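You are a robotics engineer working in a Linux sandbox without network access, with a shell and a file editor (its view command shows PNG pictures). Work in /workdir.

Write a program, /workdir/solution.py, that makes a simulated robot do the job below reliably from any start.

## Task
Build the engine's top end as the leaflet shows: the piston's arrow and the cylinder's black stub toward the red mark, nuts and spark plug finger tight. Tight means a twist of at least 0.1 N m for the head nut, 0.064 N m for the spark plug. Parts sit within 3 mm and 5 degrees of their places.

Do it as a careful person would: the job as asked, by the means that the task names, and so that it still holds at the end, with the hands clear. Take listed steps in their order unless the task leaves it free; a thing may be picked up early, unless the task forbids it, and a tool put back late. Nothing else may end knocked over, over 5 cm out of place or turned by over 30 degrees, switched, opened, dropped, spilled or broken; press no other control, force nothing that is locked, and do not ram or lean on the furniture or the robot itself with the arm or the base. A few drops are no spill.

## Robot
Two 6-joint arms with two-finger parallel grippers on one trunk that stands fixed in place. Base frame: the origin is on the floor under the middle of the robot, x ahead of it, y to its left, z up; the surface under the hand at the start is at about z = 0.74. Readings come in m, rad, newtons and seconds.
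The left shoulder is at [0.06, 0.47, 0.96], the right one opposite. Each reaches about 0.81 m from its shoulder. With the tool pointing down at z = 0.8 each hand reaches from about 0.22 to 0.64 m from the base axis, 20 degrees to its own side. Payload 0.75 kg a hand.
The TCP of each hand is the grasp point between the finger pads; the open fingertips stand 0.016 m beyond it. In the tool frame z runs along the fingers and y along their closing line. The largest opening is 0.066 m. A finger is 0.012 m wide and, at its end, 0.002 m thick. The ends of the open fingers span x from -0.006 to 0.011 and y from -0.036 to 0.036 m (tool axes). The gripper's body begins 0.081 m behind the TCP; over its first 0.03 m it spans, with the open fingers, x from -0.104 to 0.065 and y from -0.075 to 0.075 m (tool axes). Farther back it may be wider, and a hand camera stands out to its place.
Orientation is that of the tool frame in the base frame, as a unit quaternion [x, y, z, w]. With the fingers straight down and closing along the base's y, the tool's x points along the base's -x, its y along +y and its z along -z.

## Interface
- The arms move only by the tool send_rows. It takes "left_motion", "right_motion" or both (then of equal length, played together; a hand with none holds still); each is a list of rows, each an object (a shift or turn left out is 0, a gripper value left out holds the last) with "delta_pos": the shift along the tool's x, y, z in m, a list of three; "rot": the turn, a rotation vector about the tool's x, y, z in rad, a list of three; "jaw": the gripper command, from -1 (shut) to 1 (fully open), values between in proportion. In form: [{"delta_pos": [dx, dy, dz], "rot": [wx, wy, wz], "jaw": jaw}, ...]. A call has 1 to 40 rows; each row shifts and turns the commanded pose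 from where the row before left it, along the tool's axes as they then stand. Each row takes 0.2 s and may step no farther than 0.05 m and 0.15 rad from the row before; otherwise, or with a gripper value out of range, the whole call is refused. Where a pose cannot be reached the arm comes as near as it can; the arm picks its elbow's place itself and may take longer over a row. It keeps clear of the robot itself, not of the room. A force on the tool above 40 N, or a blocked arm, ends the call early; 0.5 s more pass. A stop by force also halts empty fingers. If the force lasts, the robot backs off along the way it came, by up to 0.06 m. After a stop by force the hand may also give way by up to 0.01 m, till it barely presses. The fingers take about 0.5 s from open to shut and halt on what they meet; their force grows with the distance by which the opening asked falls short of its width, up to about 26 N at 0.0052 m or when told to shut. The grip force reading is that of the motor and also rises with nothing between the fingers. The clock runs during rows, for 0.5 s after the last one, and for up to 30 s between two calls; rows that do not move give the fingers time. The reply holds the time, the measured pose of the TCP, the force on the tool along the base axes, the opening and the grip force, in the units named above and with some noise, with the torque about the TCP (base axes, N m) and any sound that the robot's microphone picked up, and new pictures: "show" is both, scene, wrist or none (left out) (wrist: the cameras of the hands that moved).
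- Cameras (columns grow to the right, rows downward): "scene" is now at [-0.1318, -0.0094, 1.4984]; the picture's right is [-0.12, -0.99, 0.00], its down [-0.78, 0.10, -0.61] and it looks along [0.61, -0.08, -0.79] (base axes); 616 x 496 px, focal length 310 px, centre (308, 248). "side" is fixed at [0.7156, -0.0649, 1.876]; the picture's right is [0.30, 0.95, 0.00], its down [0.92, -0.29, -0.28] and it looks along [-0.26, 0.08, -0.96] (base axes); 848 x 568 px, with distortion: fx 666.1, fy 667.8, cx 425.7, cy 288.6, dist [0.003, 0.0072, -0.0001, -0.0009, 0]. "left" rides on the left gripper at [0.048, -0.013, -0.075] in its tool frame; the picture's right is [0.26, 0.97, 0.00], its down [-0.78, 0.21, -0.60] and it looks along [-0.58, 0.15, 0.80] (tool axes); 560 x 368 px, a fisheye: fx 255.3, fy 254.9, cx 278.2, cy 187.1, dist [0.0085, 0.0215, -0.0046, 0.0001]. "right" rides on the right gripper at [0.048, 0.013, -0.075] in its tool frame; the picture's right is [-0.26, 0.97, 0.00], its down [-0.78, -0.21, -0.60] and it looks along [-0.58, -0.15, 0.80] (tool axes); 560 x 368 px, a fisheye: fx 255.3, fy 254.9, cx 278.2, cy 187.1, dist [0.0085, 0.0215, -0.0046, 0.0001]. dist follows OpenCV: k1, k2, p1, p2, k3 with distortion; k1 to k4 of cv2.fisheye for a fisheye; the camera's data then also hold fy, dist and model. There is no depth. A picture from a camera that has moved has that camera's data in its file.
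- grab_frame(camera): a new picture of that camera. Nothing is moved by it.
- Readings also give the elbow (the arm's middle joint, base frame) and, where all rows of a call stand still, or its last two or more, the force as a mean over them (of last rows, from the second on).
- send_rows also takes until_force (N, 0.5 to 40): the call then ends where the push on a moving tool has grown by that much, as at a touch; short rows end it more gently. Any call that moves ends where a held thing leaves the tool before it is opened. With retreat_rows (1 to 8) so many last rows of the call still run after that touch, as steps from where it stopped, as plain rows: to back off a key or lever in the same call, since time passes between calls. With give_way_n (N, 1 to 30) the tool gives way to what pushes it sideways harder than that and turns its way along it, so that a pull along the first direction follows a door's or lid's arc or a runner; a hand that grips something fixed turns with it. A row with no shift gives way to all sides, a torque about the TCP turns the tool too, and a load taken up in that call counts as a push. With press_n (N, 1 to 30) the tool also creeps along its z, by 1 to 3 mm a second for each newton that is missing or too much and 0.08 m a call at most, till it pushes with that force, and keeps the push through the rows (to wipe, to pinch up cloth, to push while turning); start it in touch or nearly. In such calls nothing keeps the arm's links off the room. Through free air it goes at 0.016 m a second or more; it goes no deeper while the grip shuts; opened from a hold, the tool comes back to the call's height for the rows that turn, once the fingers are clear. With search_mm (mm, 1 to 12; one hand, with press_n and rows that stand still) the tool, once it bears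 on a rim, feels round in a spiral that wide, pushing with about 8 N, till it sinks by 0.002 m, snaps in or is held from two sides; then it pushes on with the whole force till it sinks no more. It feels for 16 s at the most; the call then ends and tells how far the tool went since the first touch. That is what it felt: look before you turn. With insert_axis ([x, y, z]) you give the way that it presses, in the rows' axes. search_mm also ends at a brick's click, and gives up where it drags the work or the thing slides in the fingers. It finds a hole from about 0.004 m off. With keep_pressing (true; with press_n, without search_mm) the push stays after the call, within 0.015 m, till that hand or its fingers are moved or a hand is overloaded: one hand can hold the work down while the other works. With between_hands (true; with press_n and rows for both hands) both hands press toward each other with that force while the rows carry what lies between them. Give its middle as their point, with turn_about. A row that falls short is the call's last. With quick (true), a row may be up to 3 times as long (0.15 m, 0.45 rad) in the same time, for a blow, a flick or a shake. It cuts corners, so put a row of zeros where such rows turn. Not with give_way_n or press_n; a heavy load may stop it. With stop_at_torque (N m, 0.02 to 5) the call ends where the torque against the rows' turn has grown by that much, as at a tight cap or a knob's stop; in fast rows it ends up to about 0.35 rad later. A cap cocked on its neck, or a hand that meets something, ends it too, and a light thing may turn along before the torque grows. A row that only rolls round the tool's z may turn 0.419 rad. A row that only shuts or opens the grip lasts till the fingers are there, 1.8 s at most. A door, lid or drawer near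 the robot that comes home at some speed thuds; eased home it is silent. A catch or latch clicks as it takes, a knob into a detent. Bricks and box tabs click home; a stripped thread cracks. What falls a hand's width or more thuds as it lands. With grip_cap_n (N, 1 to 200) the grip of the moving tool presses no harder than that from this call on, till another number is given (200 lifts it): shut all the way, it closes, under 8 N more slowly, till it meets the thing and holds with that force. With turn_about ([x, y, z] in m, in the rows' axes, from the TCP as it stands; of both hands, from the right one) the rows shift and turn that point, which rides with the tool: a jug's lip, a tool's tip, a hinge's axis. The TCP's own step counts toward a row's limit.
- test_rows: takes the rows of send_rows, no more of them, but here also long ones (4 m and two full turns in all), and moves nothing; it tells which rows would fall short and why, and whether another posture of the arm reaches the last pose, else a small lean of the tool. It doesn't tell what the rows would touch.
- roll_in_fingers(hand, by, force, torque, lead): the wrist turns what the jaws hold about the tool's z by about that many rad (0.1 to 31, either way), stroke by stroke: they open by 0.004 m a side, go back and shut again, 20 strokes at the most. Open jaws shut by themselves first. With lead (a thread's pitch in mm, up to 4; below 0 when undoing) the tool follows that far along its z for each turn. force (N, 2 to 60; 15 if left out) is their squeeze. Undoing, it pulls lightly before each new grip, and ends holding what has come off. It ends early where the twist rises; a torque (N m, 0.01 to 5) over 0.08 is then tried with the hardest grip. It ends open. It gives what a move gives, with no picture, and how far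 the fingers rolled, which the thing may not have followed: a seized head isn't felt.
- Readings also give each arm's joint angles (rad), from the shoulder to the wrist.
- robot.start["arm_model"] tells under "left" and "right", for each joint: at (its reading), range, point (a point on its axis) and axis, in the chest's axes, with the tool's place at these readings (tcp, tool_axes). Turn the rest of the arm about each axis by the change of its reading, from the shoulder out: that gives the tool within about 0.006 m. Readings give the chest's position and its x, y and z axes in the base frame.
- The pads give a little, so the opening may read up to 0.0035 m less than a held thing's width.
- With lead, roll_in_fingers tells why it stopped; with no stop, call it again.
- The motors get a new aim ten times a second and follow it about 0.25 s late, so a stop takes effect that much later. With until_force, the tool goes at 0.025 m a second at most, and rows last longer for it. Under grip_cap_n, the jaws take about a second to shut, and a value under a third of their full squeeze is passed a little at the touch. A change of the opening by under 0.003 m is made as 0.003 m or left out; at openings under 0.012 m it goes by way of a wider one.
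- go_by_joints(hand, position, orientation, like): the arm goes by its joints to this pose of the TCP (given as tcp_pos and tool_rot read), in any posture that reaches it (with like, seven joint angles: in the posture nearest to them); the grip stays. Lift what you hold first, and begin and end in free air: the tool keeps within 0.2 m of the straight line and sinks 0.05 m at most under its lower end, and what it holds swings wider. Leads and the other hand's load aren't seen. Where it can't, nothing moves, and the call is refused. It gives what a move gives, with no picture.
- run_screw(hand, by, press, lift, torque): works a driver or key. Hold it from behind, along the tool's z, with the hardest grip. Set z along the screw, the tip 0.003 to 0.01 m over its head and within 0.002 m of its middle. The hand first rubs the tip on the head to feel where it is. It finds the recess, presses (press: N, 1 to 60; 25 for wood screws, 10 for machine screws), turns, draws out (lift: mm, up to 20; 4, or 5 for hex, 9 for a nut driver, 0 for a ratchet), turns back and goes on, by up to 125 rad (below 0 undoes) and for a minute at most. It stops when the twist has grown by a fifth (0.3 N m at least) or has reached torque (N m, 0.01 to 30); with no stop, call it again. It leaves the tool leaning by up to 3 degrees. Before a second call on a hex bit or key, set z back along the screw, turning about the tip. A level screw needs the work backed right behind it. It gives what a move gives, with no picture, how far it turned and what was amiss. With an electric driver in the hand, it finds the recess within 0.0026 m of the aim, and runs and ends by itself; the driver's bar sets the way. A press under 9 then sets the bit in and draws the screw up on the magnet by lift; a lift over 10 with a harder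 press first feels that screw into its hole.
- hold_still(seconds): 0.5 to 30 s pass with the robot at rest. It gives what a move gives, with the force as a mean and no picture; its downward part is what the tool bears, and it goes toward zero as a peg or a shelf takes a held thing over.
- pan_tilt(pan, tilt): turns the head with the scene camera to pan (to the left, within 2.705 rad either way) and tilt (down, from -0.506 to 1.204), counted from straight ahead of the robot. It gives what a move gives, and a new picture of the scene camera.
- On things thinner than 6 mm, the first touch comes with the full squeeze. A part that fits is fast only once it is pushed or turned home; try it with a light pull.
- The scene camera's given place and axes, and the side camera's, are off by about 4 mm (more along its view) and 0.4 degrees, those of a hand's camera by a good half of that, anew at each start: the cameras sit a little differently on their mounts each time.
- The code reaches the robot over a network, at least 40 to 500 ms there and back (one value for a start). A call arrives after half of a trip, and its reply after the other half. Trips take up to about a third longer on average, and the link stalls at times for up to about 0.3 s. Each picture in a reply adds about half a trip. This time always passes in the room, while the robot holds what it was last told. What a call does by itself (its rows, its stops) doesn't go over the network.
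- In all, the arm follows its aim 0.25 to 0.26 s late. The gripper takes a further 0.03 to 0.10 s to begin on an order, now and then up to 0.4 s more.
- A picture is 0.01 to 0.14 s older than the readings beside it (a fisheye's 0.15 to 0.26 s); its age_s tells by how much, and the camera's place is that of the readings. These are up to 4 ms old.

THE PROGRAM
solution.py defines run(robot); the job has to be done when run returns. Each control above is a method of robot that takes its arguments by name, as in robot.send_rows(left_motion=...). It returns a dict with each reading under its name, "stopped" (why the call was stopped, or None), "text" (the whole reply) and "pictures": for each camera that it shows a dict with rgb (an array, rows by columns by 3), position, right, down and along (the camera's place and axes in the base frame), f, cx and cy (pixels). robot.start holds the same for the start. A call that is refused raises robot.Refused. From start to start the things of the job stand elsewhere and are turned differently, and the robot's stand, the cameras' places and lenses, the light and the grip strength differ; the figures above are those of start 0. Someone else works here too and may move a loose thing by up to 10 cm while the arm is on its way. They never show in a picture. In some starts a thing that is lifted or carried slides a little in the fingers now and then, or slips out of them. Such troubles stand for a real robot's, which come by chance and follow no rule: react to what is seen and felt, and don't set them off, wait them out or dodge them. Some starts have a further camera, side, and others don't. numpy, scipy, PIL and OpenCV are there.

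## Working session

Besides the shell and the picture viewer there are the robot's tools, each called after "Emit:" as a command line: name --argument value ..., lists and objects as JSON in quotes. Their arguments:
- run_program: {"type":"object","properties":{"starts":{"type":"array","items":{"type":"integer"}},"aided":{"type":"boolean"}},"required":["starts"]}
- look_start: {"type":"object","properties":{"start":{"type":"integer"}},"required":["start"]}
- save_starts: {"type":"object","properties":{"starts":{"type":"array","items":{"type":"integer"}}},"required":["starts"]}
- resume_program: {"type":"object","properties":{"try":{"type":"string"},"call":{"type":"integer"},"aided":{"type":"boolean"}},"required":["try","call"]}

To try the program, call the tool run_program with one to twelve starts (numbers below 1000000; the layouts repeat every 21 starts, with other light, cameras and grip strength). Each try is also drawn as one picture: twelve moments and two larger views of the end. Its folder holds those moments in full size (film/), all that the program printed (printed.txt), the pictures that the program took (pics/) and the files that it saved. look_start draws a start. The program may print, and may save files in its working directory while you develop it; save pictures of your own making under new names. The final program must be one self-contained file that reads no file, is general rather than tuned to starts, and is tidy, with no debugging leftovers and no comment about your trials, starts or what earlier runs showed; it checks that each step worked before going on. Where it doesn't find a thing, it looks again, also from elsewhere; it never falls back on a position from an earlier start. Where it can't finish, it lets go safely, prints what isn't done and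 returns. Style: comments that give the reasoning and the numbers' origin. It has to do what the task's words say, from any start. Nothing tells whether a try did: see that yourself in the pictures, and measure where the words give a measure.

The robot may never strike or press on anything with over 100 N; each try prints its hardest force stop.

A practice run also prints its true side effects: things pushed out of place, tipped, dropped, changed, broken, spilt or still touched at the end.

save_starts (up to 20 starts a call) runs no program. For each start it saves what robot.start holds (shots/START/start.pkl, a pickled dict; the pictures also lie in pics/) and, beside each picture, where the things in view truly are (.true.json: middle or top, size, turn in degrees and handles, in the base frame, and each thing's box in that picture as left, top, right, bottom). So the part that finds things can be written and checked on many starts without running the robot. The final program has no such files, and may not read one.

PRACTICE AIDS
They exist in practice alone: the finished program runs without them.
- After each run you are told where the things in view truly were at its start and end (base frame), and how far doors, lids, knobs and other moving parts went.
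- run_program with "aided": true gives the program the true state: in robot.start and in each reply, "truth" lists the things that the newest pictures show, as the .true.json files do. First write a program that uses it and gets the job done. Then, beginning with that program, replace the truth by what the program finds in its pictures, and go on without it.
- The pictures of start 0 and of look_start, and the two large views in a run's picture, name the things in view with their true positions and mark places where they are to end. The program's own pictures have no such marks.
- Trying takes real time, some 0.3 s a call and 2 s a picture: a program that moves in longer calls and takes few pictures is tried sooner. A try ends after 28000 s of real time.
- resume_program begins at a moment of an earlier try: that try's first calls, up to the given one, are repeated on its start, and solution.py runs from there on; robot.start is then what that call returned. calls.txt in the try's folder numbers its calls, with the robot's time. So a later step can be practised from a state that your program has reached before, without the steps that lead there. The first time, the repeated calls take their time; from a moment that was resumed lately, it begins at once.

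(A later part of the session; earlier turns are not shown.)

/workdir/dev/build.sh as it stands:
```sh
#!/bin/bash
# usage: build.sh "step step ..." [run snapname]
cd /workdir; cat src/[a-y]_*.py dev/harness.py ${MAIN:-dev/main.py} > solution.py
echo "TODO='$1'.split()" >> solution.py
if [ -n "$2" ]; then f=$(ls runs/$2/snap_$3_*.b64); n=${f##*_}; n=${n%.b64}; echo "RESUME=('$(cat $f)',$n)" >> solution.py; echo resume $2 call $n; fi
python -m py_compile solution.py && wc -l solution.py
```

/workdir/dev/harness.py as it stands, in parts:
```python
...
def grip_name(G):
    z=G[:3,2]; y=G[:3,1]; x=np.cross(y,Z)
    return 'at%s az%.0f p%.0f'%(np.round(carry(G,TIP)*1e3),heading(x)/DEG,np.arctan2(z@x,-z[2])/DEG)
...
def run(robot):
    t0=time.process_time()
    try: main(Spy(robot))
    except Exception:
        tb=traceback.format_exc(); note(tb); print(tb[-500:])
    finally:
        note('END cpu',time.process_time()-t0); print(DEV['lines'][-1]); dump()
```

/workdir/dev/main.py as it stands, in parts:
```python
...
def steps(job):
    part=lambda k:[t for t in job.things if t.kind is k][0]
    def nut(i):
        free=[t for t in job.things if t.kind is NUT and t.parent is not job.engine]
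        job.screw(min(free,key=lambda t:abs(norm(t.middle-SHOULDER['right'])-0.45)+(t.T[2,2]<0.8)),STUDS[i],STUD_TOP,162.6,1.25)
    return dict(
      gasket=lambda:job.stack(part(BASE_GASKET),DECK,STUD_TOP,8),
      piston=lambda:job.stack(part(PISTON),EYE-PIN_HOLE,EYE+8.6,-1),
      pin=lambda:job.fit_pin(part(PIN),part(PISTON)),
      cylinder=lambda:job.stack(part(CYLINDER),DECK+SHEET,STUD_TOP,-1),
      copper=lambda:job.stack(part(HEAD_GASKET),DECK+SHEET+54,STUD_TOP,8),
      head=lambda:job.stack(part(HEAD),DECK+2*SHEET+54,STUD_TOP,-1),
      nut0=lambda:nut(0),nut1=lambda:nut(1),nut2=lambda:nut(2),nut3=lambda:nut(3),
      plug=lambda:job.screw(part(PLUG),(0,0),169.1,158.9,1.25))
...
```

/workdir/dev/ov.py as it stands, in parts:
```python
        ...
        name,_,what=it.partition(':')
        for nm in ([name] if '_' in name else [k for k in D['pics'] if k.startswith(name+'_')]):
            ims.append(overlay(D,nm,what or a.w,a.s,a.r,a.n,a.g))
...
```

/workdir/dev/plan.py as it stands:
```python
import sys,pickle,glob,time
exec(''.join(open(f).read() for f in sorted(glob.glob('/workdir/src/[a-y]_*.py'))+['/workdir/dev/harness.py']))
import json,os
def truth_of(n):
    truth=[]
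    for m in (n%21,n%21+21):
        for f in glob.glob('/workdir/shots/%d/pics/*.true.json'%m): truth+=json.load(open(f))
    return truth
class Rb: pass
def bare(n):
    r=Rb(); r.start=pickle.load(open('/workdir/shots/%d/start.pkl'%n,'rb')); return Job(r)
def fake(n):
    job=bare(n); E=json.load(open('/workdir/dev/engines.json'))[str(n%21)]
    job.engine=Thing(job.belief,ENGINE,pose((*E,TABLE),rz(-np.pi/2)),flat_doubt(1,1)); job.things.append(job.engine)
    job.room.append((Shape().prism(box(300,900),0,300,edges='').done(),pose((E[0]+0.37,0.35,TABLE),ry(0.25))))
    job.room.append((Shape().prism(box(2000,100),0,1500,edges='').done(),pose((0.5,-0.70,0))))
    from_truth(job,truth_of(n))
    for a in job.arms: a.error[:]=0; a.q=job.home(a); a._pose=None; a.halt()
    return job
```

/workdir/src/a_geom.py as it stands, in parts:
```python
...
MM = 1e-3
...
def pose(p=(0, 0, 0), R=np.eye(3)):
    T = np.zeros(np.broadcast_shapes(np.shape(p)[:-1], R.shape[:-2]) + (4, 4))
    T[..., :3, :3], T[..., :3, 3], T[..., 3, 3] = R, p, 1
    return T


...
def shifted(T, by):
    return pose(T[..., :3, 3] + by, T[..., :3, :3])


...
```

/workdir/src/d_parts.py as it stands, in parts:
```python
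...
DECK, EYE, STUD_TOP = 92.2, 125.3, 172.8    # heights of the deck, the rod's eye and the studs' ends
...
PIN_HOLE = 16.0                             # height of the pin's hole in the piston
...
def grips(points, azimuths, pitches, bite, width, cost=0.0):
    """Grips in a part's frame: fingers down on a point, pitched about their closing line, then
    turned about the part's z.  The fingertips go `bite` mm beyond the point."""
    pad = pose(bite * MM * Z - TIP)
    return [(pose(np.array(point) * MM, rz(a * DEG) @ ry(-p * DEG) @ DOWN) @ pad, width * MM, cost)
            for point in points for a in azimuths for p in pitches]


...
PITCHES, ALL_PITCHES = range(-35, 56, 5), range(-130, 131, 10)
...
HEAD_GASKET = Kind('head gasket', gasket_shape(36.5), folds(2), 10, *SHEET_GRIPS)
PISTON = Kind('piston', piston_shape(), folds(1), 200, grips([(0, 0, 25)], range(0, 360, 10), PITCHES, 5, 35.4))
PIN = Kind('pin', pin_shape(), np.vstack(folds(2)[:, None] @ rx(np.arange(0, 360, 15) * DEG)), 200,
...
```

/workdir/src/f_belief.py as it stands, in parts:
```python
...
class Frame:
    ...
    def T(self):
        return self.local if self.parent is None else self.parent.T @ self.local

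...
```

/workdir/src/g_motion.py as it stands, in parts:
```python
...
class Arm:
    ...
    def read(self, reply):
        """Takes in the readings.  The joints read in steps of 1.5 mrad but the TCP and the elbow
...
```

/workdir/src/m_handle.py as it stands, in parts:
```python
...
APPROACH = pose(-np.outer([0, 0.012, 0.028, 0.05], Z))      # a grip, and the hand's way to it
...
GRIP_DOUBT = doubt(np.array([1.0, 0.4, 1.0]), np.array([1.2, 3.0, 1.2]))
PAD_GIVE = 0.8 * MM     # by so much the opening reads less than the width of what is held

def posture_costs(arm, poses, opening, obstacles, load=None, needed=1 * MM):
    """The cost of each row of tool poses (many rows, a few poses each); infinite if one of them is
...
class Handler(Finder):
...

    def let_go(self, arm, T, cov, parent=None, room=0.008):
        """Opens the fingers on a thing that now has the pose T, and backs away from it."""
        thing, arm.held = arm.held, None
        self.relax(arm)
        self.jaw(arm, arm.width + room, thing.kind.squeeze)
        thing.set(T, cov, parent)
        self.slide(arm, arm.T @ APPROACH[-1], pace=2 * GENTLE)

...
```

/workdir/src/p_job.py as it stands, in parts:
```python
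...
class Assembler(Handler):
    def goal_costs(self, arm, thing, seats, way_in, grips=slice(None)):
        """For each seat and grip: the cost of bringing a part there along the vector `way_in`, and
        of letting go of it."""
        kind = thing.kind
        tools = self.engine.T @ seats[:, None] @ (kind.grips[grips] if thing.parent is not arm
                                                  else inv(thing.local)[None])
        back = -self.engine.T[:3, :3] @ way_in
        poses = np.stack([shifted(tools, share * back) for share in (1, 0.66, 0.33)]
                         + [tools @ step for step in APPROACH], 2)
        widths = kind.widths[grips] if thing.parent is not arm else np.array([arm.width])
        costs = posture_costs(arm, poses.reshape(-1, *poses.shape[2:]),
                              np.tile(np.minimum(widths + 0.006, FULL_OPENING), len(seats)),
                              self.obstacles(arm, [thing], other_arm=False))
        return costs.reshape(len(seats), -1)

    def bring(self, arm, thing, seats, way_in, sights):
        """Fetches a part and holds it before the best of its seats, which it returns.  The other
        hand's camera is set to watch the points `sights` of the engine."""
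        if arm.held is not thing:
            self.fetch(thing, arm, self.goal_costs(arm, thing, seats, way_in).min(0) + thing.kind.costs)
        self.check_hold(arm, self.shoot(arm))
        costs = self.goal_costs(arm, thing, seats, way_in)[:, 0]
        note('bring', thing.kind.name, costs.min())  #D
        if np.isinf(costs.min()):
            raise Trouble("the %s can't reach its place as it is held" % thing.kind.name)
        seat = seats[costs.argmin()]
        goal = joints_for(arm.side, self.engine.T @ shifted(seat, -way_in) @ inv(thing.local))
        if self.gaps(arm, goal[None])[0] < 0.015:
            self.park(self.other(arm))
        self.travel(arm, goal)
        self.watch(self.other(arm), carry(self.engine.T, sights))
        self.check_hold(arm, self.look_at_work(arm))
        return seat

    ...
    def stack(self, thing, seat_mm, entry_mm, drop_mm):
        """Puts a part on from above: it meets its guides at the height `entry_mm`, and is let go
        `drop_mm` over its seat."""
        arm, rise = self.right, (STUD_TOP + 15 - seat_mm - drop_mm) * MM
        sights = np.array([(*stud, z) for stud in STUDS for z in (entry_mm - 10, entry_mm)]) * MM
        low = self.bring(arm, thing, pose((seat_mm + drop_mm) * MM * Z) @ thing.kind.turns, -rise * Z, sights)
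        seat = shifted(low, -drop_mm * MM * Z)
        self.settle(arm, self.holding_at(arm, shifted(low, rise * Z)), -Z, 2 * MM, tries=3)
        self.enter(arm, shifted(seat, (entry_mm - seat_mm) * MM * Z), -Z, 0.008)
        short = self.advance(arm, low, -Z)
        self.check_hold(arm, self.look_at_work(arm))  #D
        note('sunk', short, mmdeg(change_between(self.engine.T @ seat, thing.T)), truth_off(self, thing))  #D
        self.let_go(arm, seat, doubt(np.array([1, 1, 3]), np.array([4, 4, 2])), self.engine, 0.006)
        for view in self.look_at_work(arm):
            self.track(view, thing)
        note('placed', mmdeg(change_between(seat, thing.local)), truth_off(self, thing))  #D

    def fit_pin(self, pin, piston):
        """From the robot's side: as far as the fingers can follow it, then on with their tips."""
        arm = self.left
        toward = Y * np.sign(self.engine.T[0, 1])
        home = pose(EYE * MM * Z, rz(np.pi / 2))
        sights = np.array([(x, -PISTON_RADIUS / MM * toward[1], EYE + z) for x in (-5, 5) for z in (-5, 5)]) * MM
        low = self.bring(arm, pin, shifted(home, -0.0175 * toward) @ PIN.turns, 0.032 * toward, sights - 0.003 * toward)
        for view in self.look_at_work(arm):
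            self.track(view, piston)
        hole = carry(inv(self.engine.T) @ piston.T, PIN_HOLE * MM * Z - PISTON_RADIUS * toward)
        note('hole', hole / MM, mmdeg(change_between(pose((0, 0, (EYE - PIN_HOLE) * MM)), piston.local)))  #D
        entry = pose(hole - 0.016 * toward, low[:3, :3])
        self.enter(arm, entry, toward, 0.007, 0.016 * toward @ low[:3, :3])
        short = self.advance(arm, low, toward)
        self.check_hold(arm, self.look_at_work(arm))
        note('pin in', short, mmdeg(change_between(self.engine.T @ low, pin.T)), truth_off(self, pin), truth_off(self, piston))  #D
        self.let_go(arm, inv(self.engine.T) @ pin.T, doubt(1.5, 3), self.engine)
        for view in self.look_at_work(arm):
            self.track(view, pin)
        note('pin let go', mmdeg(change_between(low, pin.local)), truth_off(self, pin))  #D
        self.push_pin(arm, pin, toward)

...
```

```bash
cd /workdir; sed -i "s/truth+=json.load(open(f))/t=json.load(open(f)); truth+=t if isinstance(t,list) else t['things']/" dev/plan.py; python dev/t1.py
```

```text
0 base gasket ['l 0.6 n78 at[-3.  0. -2.] az180 p50', 'r 0.6 n168 at[ 3.  0. -2.] az0 p50']
0 piston ['l inf n0 at[-3.  0. 21.] az0 p-35', 'r 1.4 n2 at[-1.  0. 20.] az180 p10']
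0 pin ['l 0.2 n20 at[-8.  0. -2.] az0 p50', 'r 0.1 n20 at[-9. -0. -2.] az180 p-35']
0 cylinder ['l 0.5 n6 at[ 8.  0. 39.] az0 p55', 'r 0.0 n15 at[-3.  0. 36.] az180 p20']
0 head gasket ['l 0.4 n80 at[-3.  0. -2.] az180 p40', 'r 0.3 n170 at[-1.  0. -3.] az0 p-15']
0 head ['l 0.4 n82 at[2. 0. 7.] az0 p40', 'r 0.3 n182 at[ 1. -0.  6.] az180 p-15']
0 nut (26.0, 20.5) ['l0 2.7 h-280  az0 p50', 'l1 inf h-0 z0 p-130', 'r0 2.2 h-240  az0 p30', 'r1 1.0 h-160  az0 p20']
0 nut (26.0, -20.5) ['l0 2.3 h-280  az0 p40', 'l1 inf h-0 z0 p-130', 'r0 1.8 h-60 az0 p-40', 'r1 0.7 h-200  az0 p20']
0 nut (-26.0, 20.5) ['l0 2.6 h-280  az0 p30', 'l1 inf h-0 z0 p-130', 'r0 2.4 h-210  az0 p20', 'r1 1.2 h-160  az0 p40']
0 nut (-26.0, -20.5) ['l0 2.0 h-260  az0 p40', 'l1 1.2 h-260  az0 p40', 'r0 1.9 h-230  az0 p40', 'r1 1.0 h-170  az0 p20']
0 plug (0, 0) ['l0 1.6 h-300  az0 p40', 'l1 inf h-0 z0 p-130', 'r0 1.5 h-170  az0 p20', 'r1 0.1 h-160  az0 p30']
1.3220527172088623
8 base gasket ['l 2.1 n6 at[ 9.  0. -2.] az180 p55', 'r 0.3 n186 at[-0.  0. -3.] az180 p5']
8 piston ['l inf n0 at[-3.  0. 21.] az0 p-35', 'r 0.5 n14 at[ 0.  0. 20.] az0 p5']
8 pin ['l 0.4 n20 at[ 9.  0. -2.] az0 p-35', 'r 0.1 n20 at[-9. -0. -2.] az180 p-35']
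8 cylinder ['l inf n0 at[-6.  0. 37.] az0 p-35', 'r 0.0 n27 at[ 0.  0. 35.] az0 p0']
8 head gasket ['l 2.1 n6 at[-9.  0. -2.] az0 p55', 'r 0.2 n190 at[ 0.  0. -3.] az0 p0']
8 head ['l 3.0 n10 at[8. 0. 7.] az180 p55', 'r 0.1 n262 at[0. 0. 6.] az0 p0']
8 nut (26.0, 20.5) ['l0 inf h-0 z0 p-130', 'l1 inf h-0 z0 p-130', 'r0 2.0 h-240  az0 p20', 'r1 0.8 h-190 ] az0 p0']
8 nut (26.0, -20.5) ['l0 inf h-0 z0 p-130', 'l1 inf h-0 z0 p-130', 'r0 1.9 h-70 az0 p-40', 'r1 0.6 h-210  az0 p30']
8 nut (-26.0, 20.5) ['l0 inf h-0 z0 p-130', 'l1 inf h-0 z0 p-130', 'r0 2.0 h-240  az0 p20', 'r1 0.8 h-230 ] az0 p0']
8 nut (-26.0, -20.5) ['l0 2.6 h-290  az0 p50', 'l1 inf h-0 z0 p-130', 'r0 1.8 h-240  az0 p40', 'r1 0.7 h-210  az0 p30']
8 plug (0, 0) ['l0 inf h-0 z0 p-130', 'l1 inf h-0 z0 p-130', 'r0 1.5 h-180 ] az0 p0', 'r1 0.0 h-90 ] az0 p0']
1.333052635192871
14 base gasket ['l 0.8 n32 at[ 3.  0. -2.] az0 p50', 'r 0.3 n186 at[ 0.  0. -3.] az0 p5']
14 piston ['l inf n0 at[-3.  0. 21.] az0 p-35', 'r 0.5 n12 at[-0.  0. 20.] az180 p5']
14 pin ['l 0.2 n20 at[-8.  0. -2.] az0 p45', 'r 0.1 n20 at[-9. -0. -2.] az180 p-35']
14 cylinder ['l 0.6 n2 at[ 8.  0. 39.] az0 p55', 'r 0.0 n20 at[-2.  0. 35.] az180 p10']
14 head gasket ['l 0.7 n32 at[ 3.  0. -2.] az0 p50', 'r 0.2 n190 at[-0.  0. -3.] az0 p-5']
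14 head ['l 0.7 n40 at[2. 0. 7.] az0 p50', 'r 0.2 n254 at[-0.  0.  6.] az0 p-5']
14 nut (26.0, 20.5) ['l0 inf h-0 z0 p-130', 'l1 inf h-0 z0 p-130', 'r0 2.0 h-240  az0 p20', 'r1 0.8 h-230 ] az0 p0']
14 nut (26.0, -20.5) ['l0 2.6 h-290  az0 p50', 'l1 inf h-0 z0 p-130', 'r0 1.8 h-240  az0 p40', 'r1 0.7 h-210  az0 p30']
14 nut (-26.0, 20.5) ['l0 2.7 h-280  az0 p50', 'l1 inf h-0 z0 p-130', 'r0 2.3 h-240  az0 p30', 'r1 1.0 h-160  az0 p20']
14 nut (-26.0, -20.5) ['l0 2.3 h-280  az0 p40', 'l1 inf h-0 z0 p-130', 'r0 1.8 h-60 az0 p-40', 'r1 0.8 h-200  az0 p10']
14 plug (0, 0) ['l0 1.8 h-290  az0 p50', 'l1 inf h-0 z0 p-130', 'r0 1.5 h-200  az0 p10', 'r1 0.0 h-170  az0 p10']
1.3388638496398926
3 base gasket ['l 2.3 n4 at[-9.  0. -2.] az0 p55', 'r 0.6 n160 at[ 3.  0. -2.] az0 p50']
3 piston ['l inf n0 at[-3.  0. 21.] az0 p-35', 'r 2.2 n1 at[-1.  0. 20.] az180 p15']
3 pin ['l 0.3 n20 at[-8.  0. -2.] az0 p45', 'r 0.1 n20 at[-9. -0. -2.] az180 p-35']
3 cylinder ['l inf n0 at[-6.  0. 37.] az0 p-35', 'r 0.1 n14 at[-4.  0. 36.] az180 p25']
3 head gasket ['l 2.4 n4 at[-9.  0. -2.] az0 p55', 'r 0.3 n160 at[-1.  0. -3.] az0 p-15']
3 head ['l 3.1 n12 at[ 0.  0. 19.] az-140 p50', 'r 0.3 n172 at[-1.  0.  6.] az0 p-20']
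3 nut (26.0, 20.5) ['l0 inf h-0 z0 p-130', 'l1 inf h-0 z0 p-130', 'r0 2.2 h-240  az0 p30', 'r1 1.0 h-170  az0 p20']
3 nut (26.0, -20.5) ['l0 inf h-0 z0 p-130', 'l1 inf h-0 z0 p-130', 'r0 1.8 h-240  az0 p40', 'r1 0.7 h-200  az0 p20']
3 nut (-26.0, 20.5) ['l0 3.4 h-290  az0 p50', 'l1 inf h-0 z0 p-130', 'r0 2.4 h-230  az0 p40', 'r1 1.2 h-170  az0 p40']
3 nut (-26.0, -20.5) ['l0 2.3 h-280  az0 p50', 'l1 inf h-0 z0 p-130', 'r0 1.8 h-60 az0 p-40', 'r1 1.0 h-170  az0 p20']
3 plug (0, 0) ['l0 inf h-0 z0 p-130', 'l1 inf h-0 z0 p-130', 'r0 1.5 h-180  az0 p20', 'r1 0.1 h-170  az0 p30']
1.4154977798461914
2 base gasket ['l inf n0 at[-26.   0.  -3.] az0 p-35', 'r 0.8 n46 at[ 3.  0. -2.] az0 p50']
2 piston ['l inf n0 at[-3.  0. 21.] az0 p-35', 'r inf n0 at[-3.  0. 21.] az0 p-35']
2 pin ['l 0.2 n20 at[ 8.  0. -2.] az180 p45', 'r 0.1 n20 at[-9.  0. -2.] az0 p40']
2 cylinder ['l inf n0 at[-6.  0. 37.] az0 p-35', 'r 0.6 n3 at[-8.  0. 39.] az180 p55']
2 head gasket ['l inf n0 at[-26.   0.  -3.] az0 p-35', 'r 0.7 n46 at[ 3.  0. -2.] az0 p50']
2 head ['l 3.1 n12 at[ 0.  0. 19.] az-140 p50', 'r 0.7 n56 at[2. 0. 7.] az0 p50']
2 nut (26.0, 20.5) ['l0 inf h-0 z0 p-130', 'l1 inf h-0 z0 p-130', 'r0 2.4 h-220  az0 p40', 'r1 inf h-0 z0 p-130']
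2 nut (26.0, -20.5) ['l0 inf h-0 z0 p-130', 'l1 inf h-0 z0 p-130', 'r0 1.9 h-230  az0 p40', 'r1 1.4 h-170  az0 p40']
2 nut (-26.0, 20.5) ['l0 3.1 h-280  az0 p50', 'l1 inf h-0 z0 p-130', 'r0 2.6 h-210  az0 p50', 'r1 inf h-0 z0 p-130']
2 nut (-26.0, -20.5) ['l0 2.2 h-270  az0 p80', 'l1 inf h-0 z0 p-130', 'r0 2.1 h-210  az0 p40', 'r1 inf h-0 z0 p-130']
2 plug (0, 0) ['l0 inf h-0 z0 p-130', 'l1 inf h-0 z0 p-130', 'r0 1.6 h-190  az0 p40', 'r1 inf h-0 z0 p-130']
1.0490546226501465
```

```bash
cd /workdir; python - <<'E'
p='src/p_job.py'; s=open(p).read()
a=s.index("        back = -self.engine.T[:3, :3] @ way_in"); b=s.index("    def bring(")
s=s[:a]+'''        tools, back = tools.reshape(-1, 1, 4, 4), -self.engine.T[:3, :3] @ way_in
        widths = np.tile(kind.widths[grips] if thing.parent is not arm else [arm.width], len(seats))
        obstacles = self.obstacles(arm, [thing], other_arm=False)
        costs = posture_costs(arm, shifted(tools, np.outer([1, 0.6, 0.3, 0], back)), widths, obstacles, needed=0)
        costs += 0.5 * posture_costs(arm, tools @ APPROACH, widths + RELEASE, obstacles, needed=-1.5 * MM)
        return costs.reshape(len(seats), -1)

'''+s[b:]
s=s.replace("self.engine, 0.006)","self.engine)")
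open(p,'w').write(s)
p='src/m_handle.py'; s=open(p).read()
s=s.replace("def let_go(self, arm, T, cov, parent=None, room=0.008):","def let_go(self, arm, T, cov, parent=None):").replace("arm.width + room","arm.width + RELEASE")
s=s.replace("PAD_GIVE = ","RELEASE = 0.005         # the fingers open by so much to let go\nPAD_GIVE = ")
open(p,'w').write(s)
p='src/d_parts.py'; s=open(p).read()
s=s.replace("grips([(0, 0, 25)], range(0, 360, 10), PITCHES, 5, 35.4)","grips([(0, 0, 26.5)], range(0, 360, 10), PITCHES, 2.5, 35.4)")
open(p,'w').write(s)
E
cat > dev/t2.py <<'E'
exec(open('/workdir/dev/plan.py').read())
for n in (0,8,14,3,2):
    job=fake(n); th=[t for t in job.things if t.kind is PISTON][0]; arm=job.right
    for drop in (0,5,10):
        seat=EYE-PIN_HOLE
        c=job.goal_costs(arm,th,pose((seat+drop)*MM*Z)@PISTON.turns,-(STUD_TOP+10-seat-drop)*MM*Z).min(0)
        print(n,drop,np.isfinite(c).sum(),['%.1f %s'%(c[k],grip_name(PISTON.grips[k]).split(']')[1]) for k in np.argsort(c)[:6]])
E
python dev/t2.py
```

```text
0 0 6 ['1.5  az180 p10', '2.9  az130 p55', '2.9  az60 p55', '3.0  az120 p55', '3.2  az60 p50', '3.6  az130 p50']
0 5 11 ['1.1  az180 p15', '1.3  az180 p10', '1.8  az0 p-10', '2.1  az130 p40', '2.4  az130 p45', '2.6  az130 p55']
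0 10 10 ['0.7  az180 p15', '1.0  az180 p10', '1.3  az0 p-10', '1.4  az180 p20', '1.6  az170 p10', '2.4  az-170 p10']
8 0 24 ['0.3  az0 p5', '0.3  az180 p5', '0.6  az0 p0', '0.6  az180 p0', '0.9  az180 p10', '1.0  az0 p10']
8 5 37 ['0.2  az0 p5', '0.2  az180 p5', '0.5  az0 p0', '0.5  az180 p0', '0.7  az180 p10', '0.7  az0 p10']
8 10 37 ['0.0  az0 p5', '0.0  az180 p5', '0.3  az0 p0', '0.3  az180 p0', '0.4  az180 p10', '0.4  az0 p10']
14 0 19 ['0.3  az180 p5', '0.7  az0 p0', '0.9  az180 p0', '0.9  az180 p10', '1.2  az0 p5', '1.5  az50 p55']
14 5 30 ['0.2  az180 p5', '0.6  az0 p0', '0.7  az180 p10', '0.7  az180 p0', '1.0  az0 p-5', '1.0  az180 p15']
14 10 30 ['0.1  az180 p5', '0.4  az180 p10', '0.4  az0 p0', '0.5  az0 p-5', '0.5  az180 p0', '0.6  az180 p15']
3 0 8 ['2.4  az50 p55', '2.7  az60 p55', '2.9  az50 p50', '3.1  az60 p50', '3.7  az-130 p-35', '3.7  az140 p55']
3 5 15 ['1.2  az180 p15', '2.1  az50 p55', '2.1  az130 p40', '2.2  az0 p-10', '2.4  az50 p50', '2.5  az60 p55']
3 10 11 ['0.8  az180 p15', '1.4  az180 p20', '1.7  az0 p-10', '1.9  az170 p10', '2.3  az50 p55', '2.5  az90 p10']
2 0 4 ['2.8  az130 p50', '3.6  az120 p55', '3.7  az140 p55', '3.8  az130 p55', 'inf  az-20 p55', 'inf  az-10 p-35']
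2 5 6 ['1.8  az130 p45', '2.0  az130 p40', '2.2  az130 p50', '3.1  az120 p50', '3.3  az120 p55', '3.4  az130 p55']
2 10 3 ['2.0  az130 p45', '2.3  az130 p50', '3.5  az130 p55', 'inf  az-20 p55', 'inf  az-10 p-35', 'inf  az-10 p-30']
```

```bash
cd /workdir; sed -i 's/EYE+8.6,-1)/EYE+8.6,3)/' dev/main.py; sed -i 's/(STUD_TOP + 15 - seat_mm - drop_mm)/(STUD_TOP + 12 - seat_mm - drop_mm)/' src/p_job.py; dev/build.sh "nut1"
```

```text
1899 solution.py
```

Emit:
run_program --starts '[13,8]' --aided true

```text
start 13: the program ran to its end; ended at 115 s after 45 calls; force stops 0; side effects: te nut0 is still touched; picture: runs/010_start13/film.png
truly, at the start (base frame, m): piston middle [0.537, 0.071, 0.757], turned 78.0 degrees; wrist pin middle [0.405, 0.183, 0.766], turned -95.0 degrees; green base gasket middle [0.412, 0.303, 0.763], turned -95.0 degrees; finned cylinder middle [0.318, 0.032, 0.767], turned 98.0 degrees; copper head gasket middle [0.468, -0.221, 0.763], turned -80.0 degrees; cylinder head middle [0.31, -0.155, 0.751], turned 102.0 degrees; head nut middle [0.369, -0.267, 0.748], turned -37.0 degrees; head nut middle [0.374, -0.166, 0.748], turned 30.0 degrees; head nut middle [0.465, -0.419, 0.748], turned 0.0 degrees; head nut middle [0.287, -0.466, 0.748], turned 121.0 degrees; spark plug middle [0.592, -0.402, 0.748], turned -66.0 degrees; head parts board middle [0.532, -0.27, 0.753], turned -80.0 degrees; piston parts board middle [0.462, 0.238, 0.752], turned -95.0 degrees
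truly, at the end (base frame, m): piston middle [0.537, 0.071, 0.757], turned 78.0 degrees; wrist pin middle [0.405, 0.183, 0.766], turned -95.0 degrees; green base gasket middle [0.412, 0.303, 0.763], turned -95.0 degrees; finned cylinder middle [0.318, 0.032, 0.767], turned 98.0 degrees; copper head gasket middle [0.468, -0.221, 0.763], turned -80.0 degrees; cylinder head middle [0.31, -0.155, 0.751], turned 102.0 degrees; head nut middle [0.369, -0.267, 0.805], turned -37.0 degrees; head nut middle [0.374, -0.166, 0.748], turned 30.0 degrees; head nut middle [0.465, -0.419, 0.748], turned 0.0 degrees; head nut middle [0.287, -0.466, 0.748], turned 121.0 degrees; spark plug middle [0.592, -0.402, 0.748], turned -66.0 degrees; head parts board middle [0.532, -0.27, 0.753], turned -80.0 degrees; piston parts board middle [0.462, 0.238, 0.752], turned -95.0 degrees
R['right'])-0.45)+(t.T[2,2]<0.8)),STUDS[i],STUD_TOP,162.6,1.25)
    ~~~~~~~~~^^^^^^^^^^^^^^^^^^^^^^^^^^^^^^^^^^^^^^^^^^^^^^^^^^^^^^^^^^^^^^^^^^^^^^^^^^^^^^^^^^^^^^^^^^^^^^^^^^^^^^^^^^^^^^^
  File "solution.py", line 1694, in screw
    self.check_hold(arm, self.shoot(arm))
    ~~~~~~~~~~~~~~~^^^^^^^^^^^^^^^^^^^^^^
  File "solution.py", line 1371, in check_hold
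    raise Trouble("the %s isn't to be seen in the fingers" % thing.kind.name)
<run_path>.Trouble: the nut isn't to be seen in the fingers

  45  115 END cpu 5.527

start 8: the program ran to its end; ended at 89 s after 34 calls; force stops 0; side effects: none; picture: runs/010_start8/film.png
truly, at the start (base frame, m): piston middle [0.474, -0.058, 0.765], turned 83.0 degrees; wrist pin middle [0.366, 0.098, 0.766], turned -93.0 degrees; green base gasket middle [0.37, 0.218, 0.763], turned -93.0 degrees; finned cylinder middle [0.546, 0.032, 0.773], turned -69.0 degrees; copper head gasket middle [0.393, -0.34, 0.763], turned -90.0 degrees; cylinder head middle [0.399, -0.143, 0.759], turned 92.0 degrees; head nut middle [0.275, -0.33, 0.748], turned -8.0 degrees; head nut middle [0.541, -0.459, 0.758], turned -133.0 degrees; head nut middle [0.304, -0.456, 0.748], turned -99.0 degrees; spark plug middle [0.584, -0.415, 0.748], turned 68.0 degrees; head parts board middle [0.448, -0.4, 0.753], turned -90.0 degrees; folded blue t-shirt middle [0.48, 0.704, 0.769], turned -89.0 degrees; folded blue t-shirt middle [0.488, 0.695, 0.749], turned -91.0 degrees; piston parts board middle [0.422, 0.155, 0.752], turned -93.0 degrees
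truly, at the end (base frame, m): piston middle [0.474, -0.058, 0.765], turned 83.0 degrees; wrist pin middle [0.366, 0.098, 0.766], turned -93.0 degrees; green base gasket middle [0.37, 0.218, 0.763], turned -93.0 degrees; finned cylinder middle [0.546, 0.032, 0.773], turned -69.0 degrees; copper head gasket middle [0.393, -0.34, 0.763], turned -90.0 degrees; cylinder head middle [0.399, -0.143, 0.759], turned 92.0 degrees; head nut middle [0.275, -0.33, 0.748], turned -8.0 degrees; head nut middle [0.541, -0.459, 0.758], turned -133.0 degrees; head nut middle [0.304, -0.456, 0.748], turned -99.0 degrees; spark plug middle [0.584, -0.415, 0.748], turned 68.0 degrees; head parts board middle [0.448, -0.4, 0.753], turned -90.0 degrees; brake cleaner can middle [0.878, -0.445, 0.821], turned -80.0 degrees; lid middle [0.878, -0.445, 0.893], turned -80.0 degrees; folded blue t-shirt middle [0.48, 0.704, 0.769], turned -89.0 degrees; piston parts board middle [0.422, 0.155, 0.752], turned -93.0 degrees; folded blue t-shirt middle [0.488, 0.695, 0.749], turned -91.0 degrees
g, arm, arcs[0].min(0) + kind.costs)
    ~~~~~~~~~~^^^^^^^^^^^^^^^^^^^^^^^^^^^^^^^^^^^^^^^^^
  File "solution.py", line 1457, in fetch
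    return self.take(taker, thing, direct.argmin())
           ~~~~~~~~~^^^^^^^^^^^^^^^^^^^^^^^^^^^^^^^
  File "solution.py", line 1344, in take
    self.reach_for(arm, thing, k)
    ~~~~~~~~~~~~~~^^^^^^^^^^^^^^^
  File "solution.py", line 1324, in reach_for
    raise Trouble("the %s isn't where it was" % kind.name)
<run_path>.Trouble: the nut isn't where it was

  34   89 END cpu 5.484
```

```bash
cd /workdir; grep -v "  fit" runs/010_start13/notes.txt | cut -c1-260; grep -c BAD runs/010_start13/notes.txt
```

```text
   3    5 engine [ 0.456 -0.044  0.74 ] -89.89
  12   30 cal left [-0.372 -0.624 -0.305  0.876  1.334 -2.274] [0.    0.784 2.94  3.847 2.98  0.   ] [ 0.457 -0.045  0.74 ]
  21   55 cal right [-0.712 -0.292 -0.368  1.188  2.69  -4.834] [ 0.    -0.002  3.172  4.479  1.507  0.   ] [ 0.456 -0.046  0.74 ]
  22   55 SNAP setup
  22   55 ===== nut1
  30   82 fetch nut direct 1.81 [inf, 0.27936986627393684] TRUE [221. -88.   8.] yaw -37.0 tilt 0 est-true [-3.   2.2  0.7]
  37  102   settle right 3 calls True [-0.9 -0.3 0.9 -0.0 -0.1 0.0]
  39  106   settle right 1 calls True [0.1 0.1 -0.7 0.0 0.2 -0.2]
  42  110 grip nut right at[0. 0. 9.] az0 p0 width 0.014 off [-1.0 -0.8 -1.2 0.2 -0.1 0.3] [-1.3 -0.3 -0.8 -0.1 -0.3 0.3]
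  45  115 Traceback (most recent call last):
  File "solution.py", line 1863, in run
    try: main(Spy(robot))
         ~~~~^^^^^^^^^^^^
  File "solution.py", line 1898, in main
    note('=====',name); steps(job)[name](); snapshot(job,name)
                        ~~~~~~~~~~~~~~~~^^
  File "solution.py", line 1892, in <lambda>
    nut0=lambda:nut(0),nut1=lambda:nut(1),nut2=lambda:nut(2),nut3=lambda:nut(3),
                                   ~~~^^^
  File "solution.py", line 1884, in nut
    job.screw(min(free,key=lambda t:abs(norm(t.middle-SHOULDER['right'])-0.45)+(t.T[2,2]<0.8)),STUDS[i],STUD_TOP,162.6,1.25)
    ~~~~~~~~~^^^^^^^^^^^^^^^^^^^^^^^^^^^^^^^^^^^^^^^^^^^^^^^^^^^^^^^^^^^^^^^^^^^^^^^^^^^^^^^^^^^^^^^^^^^^^^^^^^^^^^^^^^^^^^^
  File "solution.py", line 1694, in screw
    self.check_hold(arm, self.shoot(arm))
    ~~~~~~~~~~~~~~~^^^^^^^^^^^^^^^^^^^^^^
  File "solution.py", line 1371, in check_hold
    raise Trouble("the %s isn't to be seen in the fingers" % thing.kind.name)
<run_path>.Trouble: the nut isn't to be seen in the fingers

  45  115 END cpu 5.527
5
```

```bash
cd /workdir; sed -i 's/tb=traceback.format_exc(); note(tb); print(tb\[-500:\])/import sys; e=sys.exc_info(); tb="EXC %r at "%e[1]+" < ".join("%s:%d"%(f.name,f.lineno) for f in traceback.extract_tb(e[2])[::-1][:6]); note(tb); print(tb)/' dev/harness.py; grep "fit.*nut" runs/010_start13/notes.txt runs/010_start8/notes.txt | cut -c1-200; python dev/ov.py 010_start13 24 26 28 35 38 45 010_start8 24 26 34 -w nut -s 5 -r 33
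```

```text
runs/010_start13/notes.txt:  24   60   fit 024_right nut 0.46 n40 s3.4  [-6.9 -4.0 -0.2 -0.3 0.1 -0.1]
runs/010_start13/notes.txt:  26   67   fit 026_right nut 0.44 n58 s1.1 BAD [-0.2 1.0 0.6 0.6 0.0 0.1]
runs/010_start13/notes.txt:  28   74   fit 028_right nut 0.37 n66 s1.7 BAD [0.1 1.2 -0.8 0.9 -0.6 0.0]
runs/010_start13/notes.txt:  30   82   fit 030_right nut 0.38 n48 s1.5 BAD [0.7 -1.2 -0.3 -0.2 -0.6 0.2]
runs/010_start13/notes.txt:  34   93   fit 034_right nut 0.52 n38 s1.2  [-1.0 -0.5 0.0 -0.3 0.3 0.1]
runs/010_start13/notes.txt:  38  102   fit 038_right nut 0.47 n46 s1.3  [-0.1 0.7 1.1 -0.1 -0.6 0.2]
runs/010_start13/notes.txt:  45  115   fit 045_right nut 0.40 n53 s1.3 BAD [-0.1 0.3 1.5 -1.0 -2.4 -0.2]
runs/010_start13/notes.txt:  45  115   fit 045_right nut 0.41 n51 s1.2 BAD [-1.2 0.6 4.5 -1.1 -4.2 -0.7]
runs/010_start8/notes.txt:  24   57   fit 024_right nut 0.33 n56 s2.3 BAD [-4.8 1.2 1.4 0.7 0.7 0.3]
runs/010_start8/notes.txt:  26   65   fit 026_right nut 0.46 n61 s2.3  [-3.3 1.6 2.5 0.4 -0.2 0.1]
runs/010_start8/notes.txt:  28   75   fit 028_right nut 0.34 n50 s2.1 BAD [-2.0 -1.1 -0.1 0.2 0.1 0.1]
runs/010_start8/notes.txt:  30   80   fit 030_right nut 0.42 n57 s1.5 BAD [-1.4 -1.2 -0.9 -0.1 0.3 0.1]
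runs/010_start8/notes.txt:  34   89   fit 034_right nut 0.42 n38 s1.6 BAD [-1.2 -1.4 -0.3 0.1 0.1 -0.1]Traceback (most recent call last):
  File "/workdir/dev/ov.py", line 35, in <module>
    montage(ims)
    ~~~~~~~^^^^^
  File "/workdir/dev/ov.py", line 22, in montage
    h=max(i.shape[0] for i in ims); w=max(i.shape[1] for i in ims); n=max(1,min(len(ims),width//w))
ValueError: max() iterable argument is empty
```

View /workdir/view/a.png

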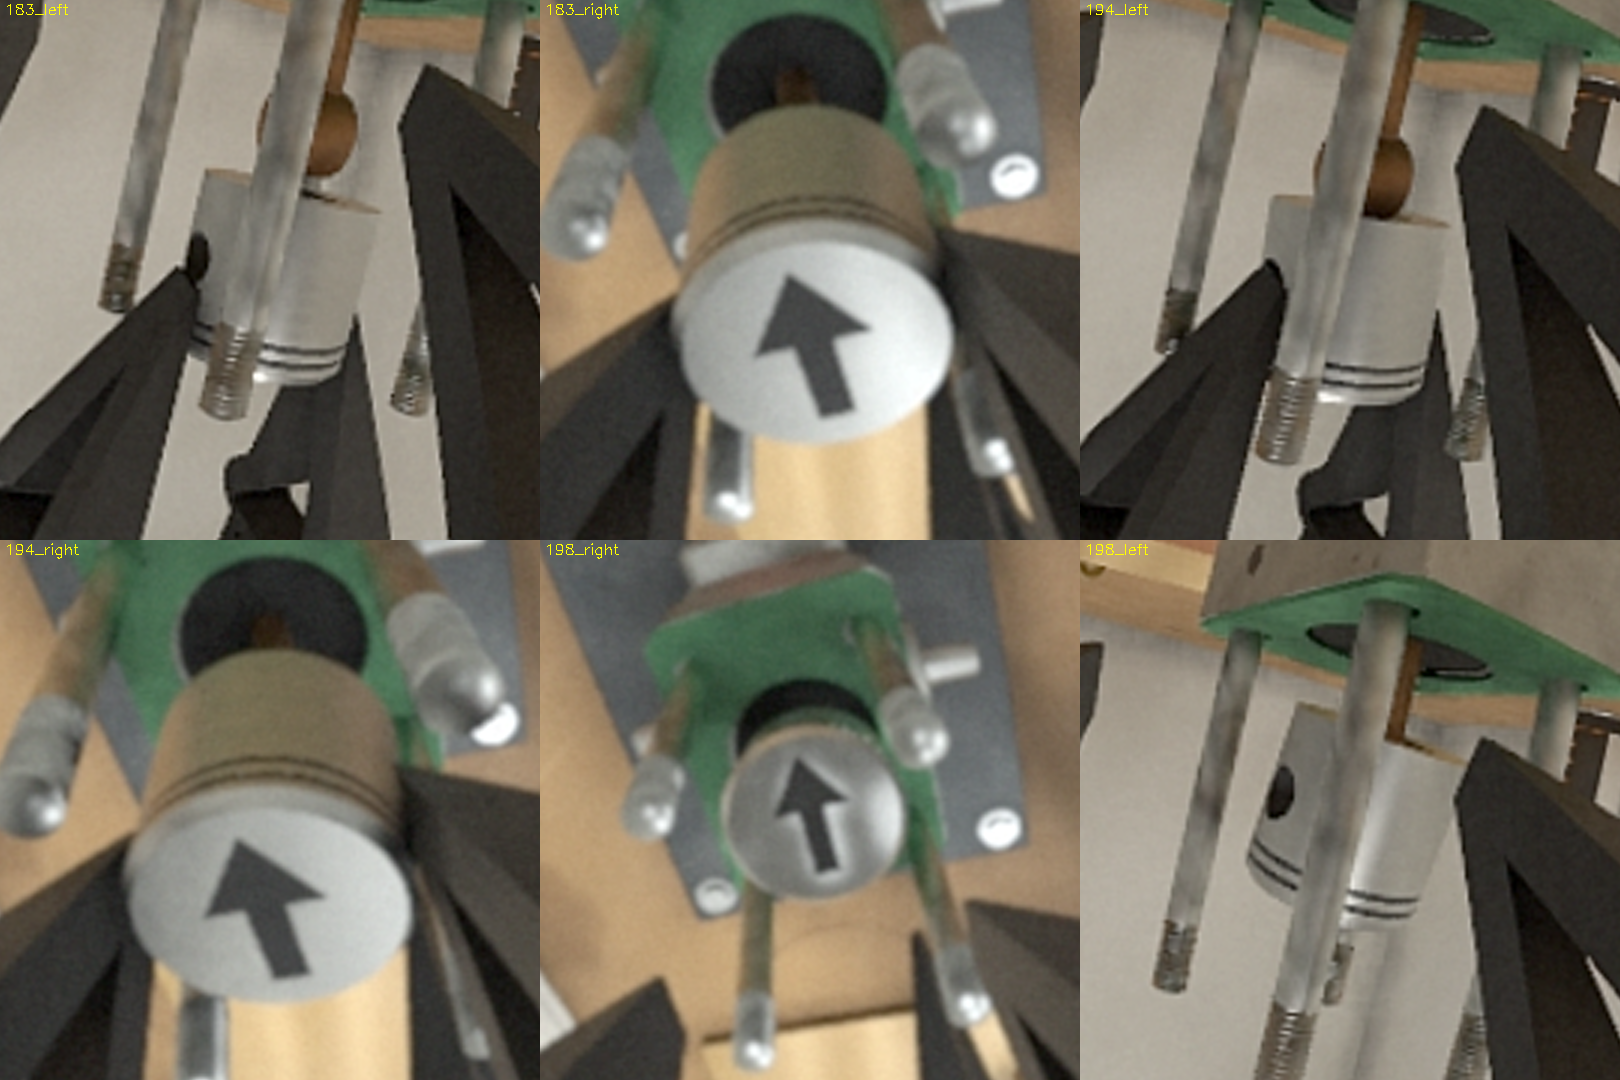

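```bash
cd /workdir; sed -i "s/k.startswith(name+'_')/k.startswith('%03d_'%int(name))/" dev/ov.py; python dev/ov.py 010_start13 24 26 28 34 38 45 010_start8 24 26 30 34 -w nut -s 6 -r 24 && cp view/a.png view/b.png && python dev/ov.py 010_start13 24 26 28 34 38 45 010_start8 24 26 30 34 -w nut -s 6 -r 24 -n && python -c "
import cv2,numpy as np
cv2.imwrite('/workdir/view/a.png',np.vstack([cv2.imread('/workdir/view/a.png'),cv2.imread('/workdir/view/b.png')]))"
```

```text
(no output)
```

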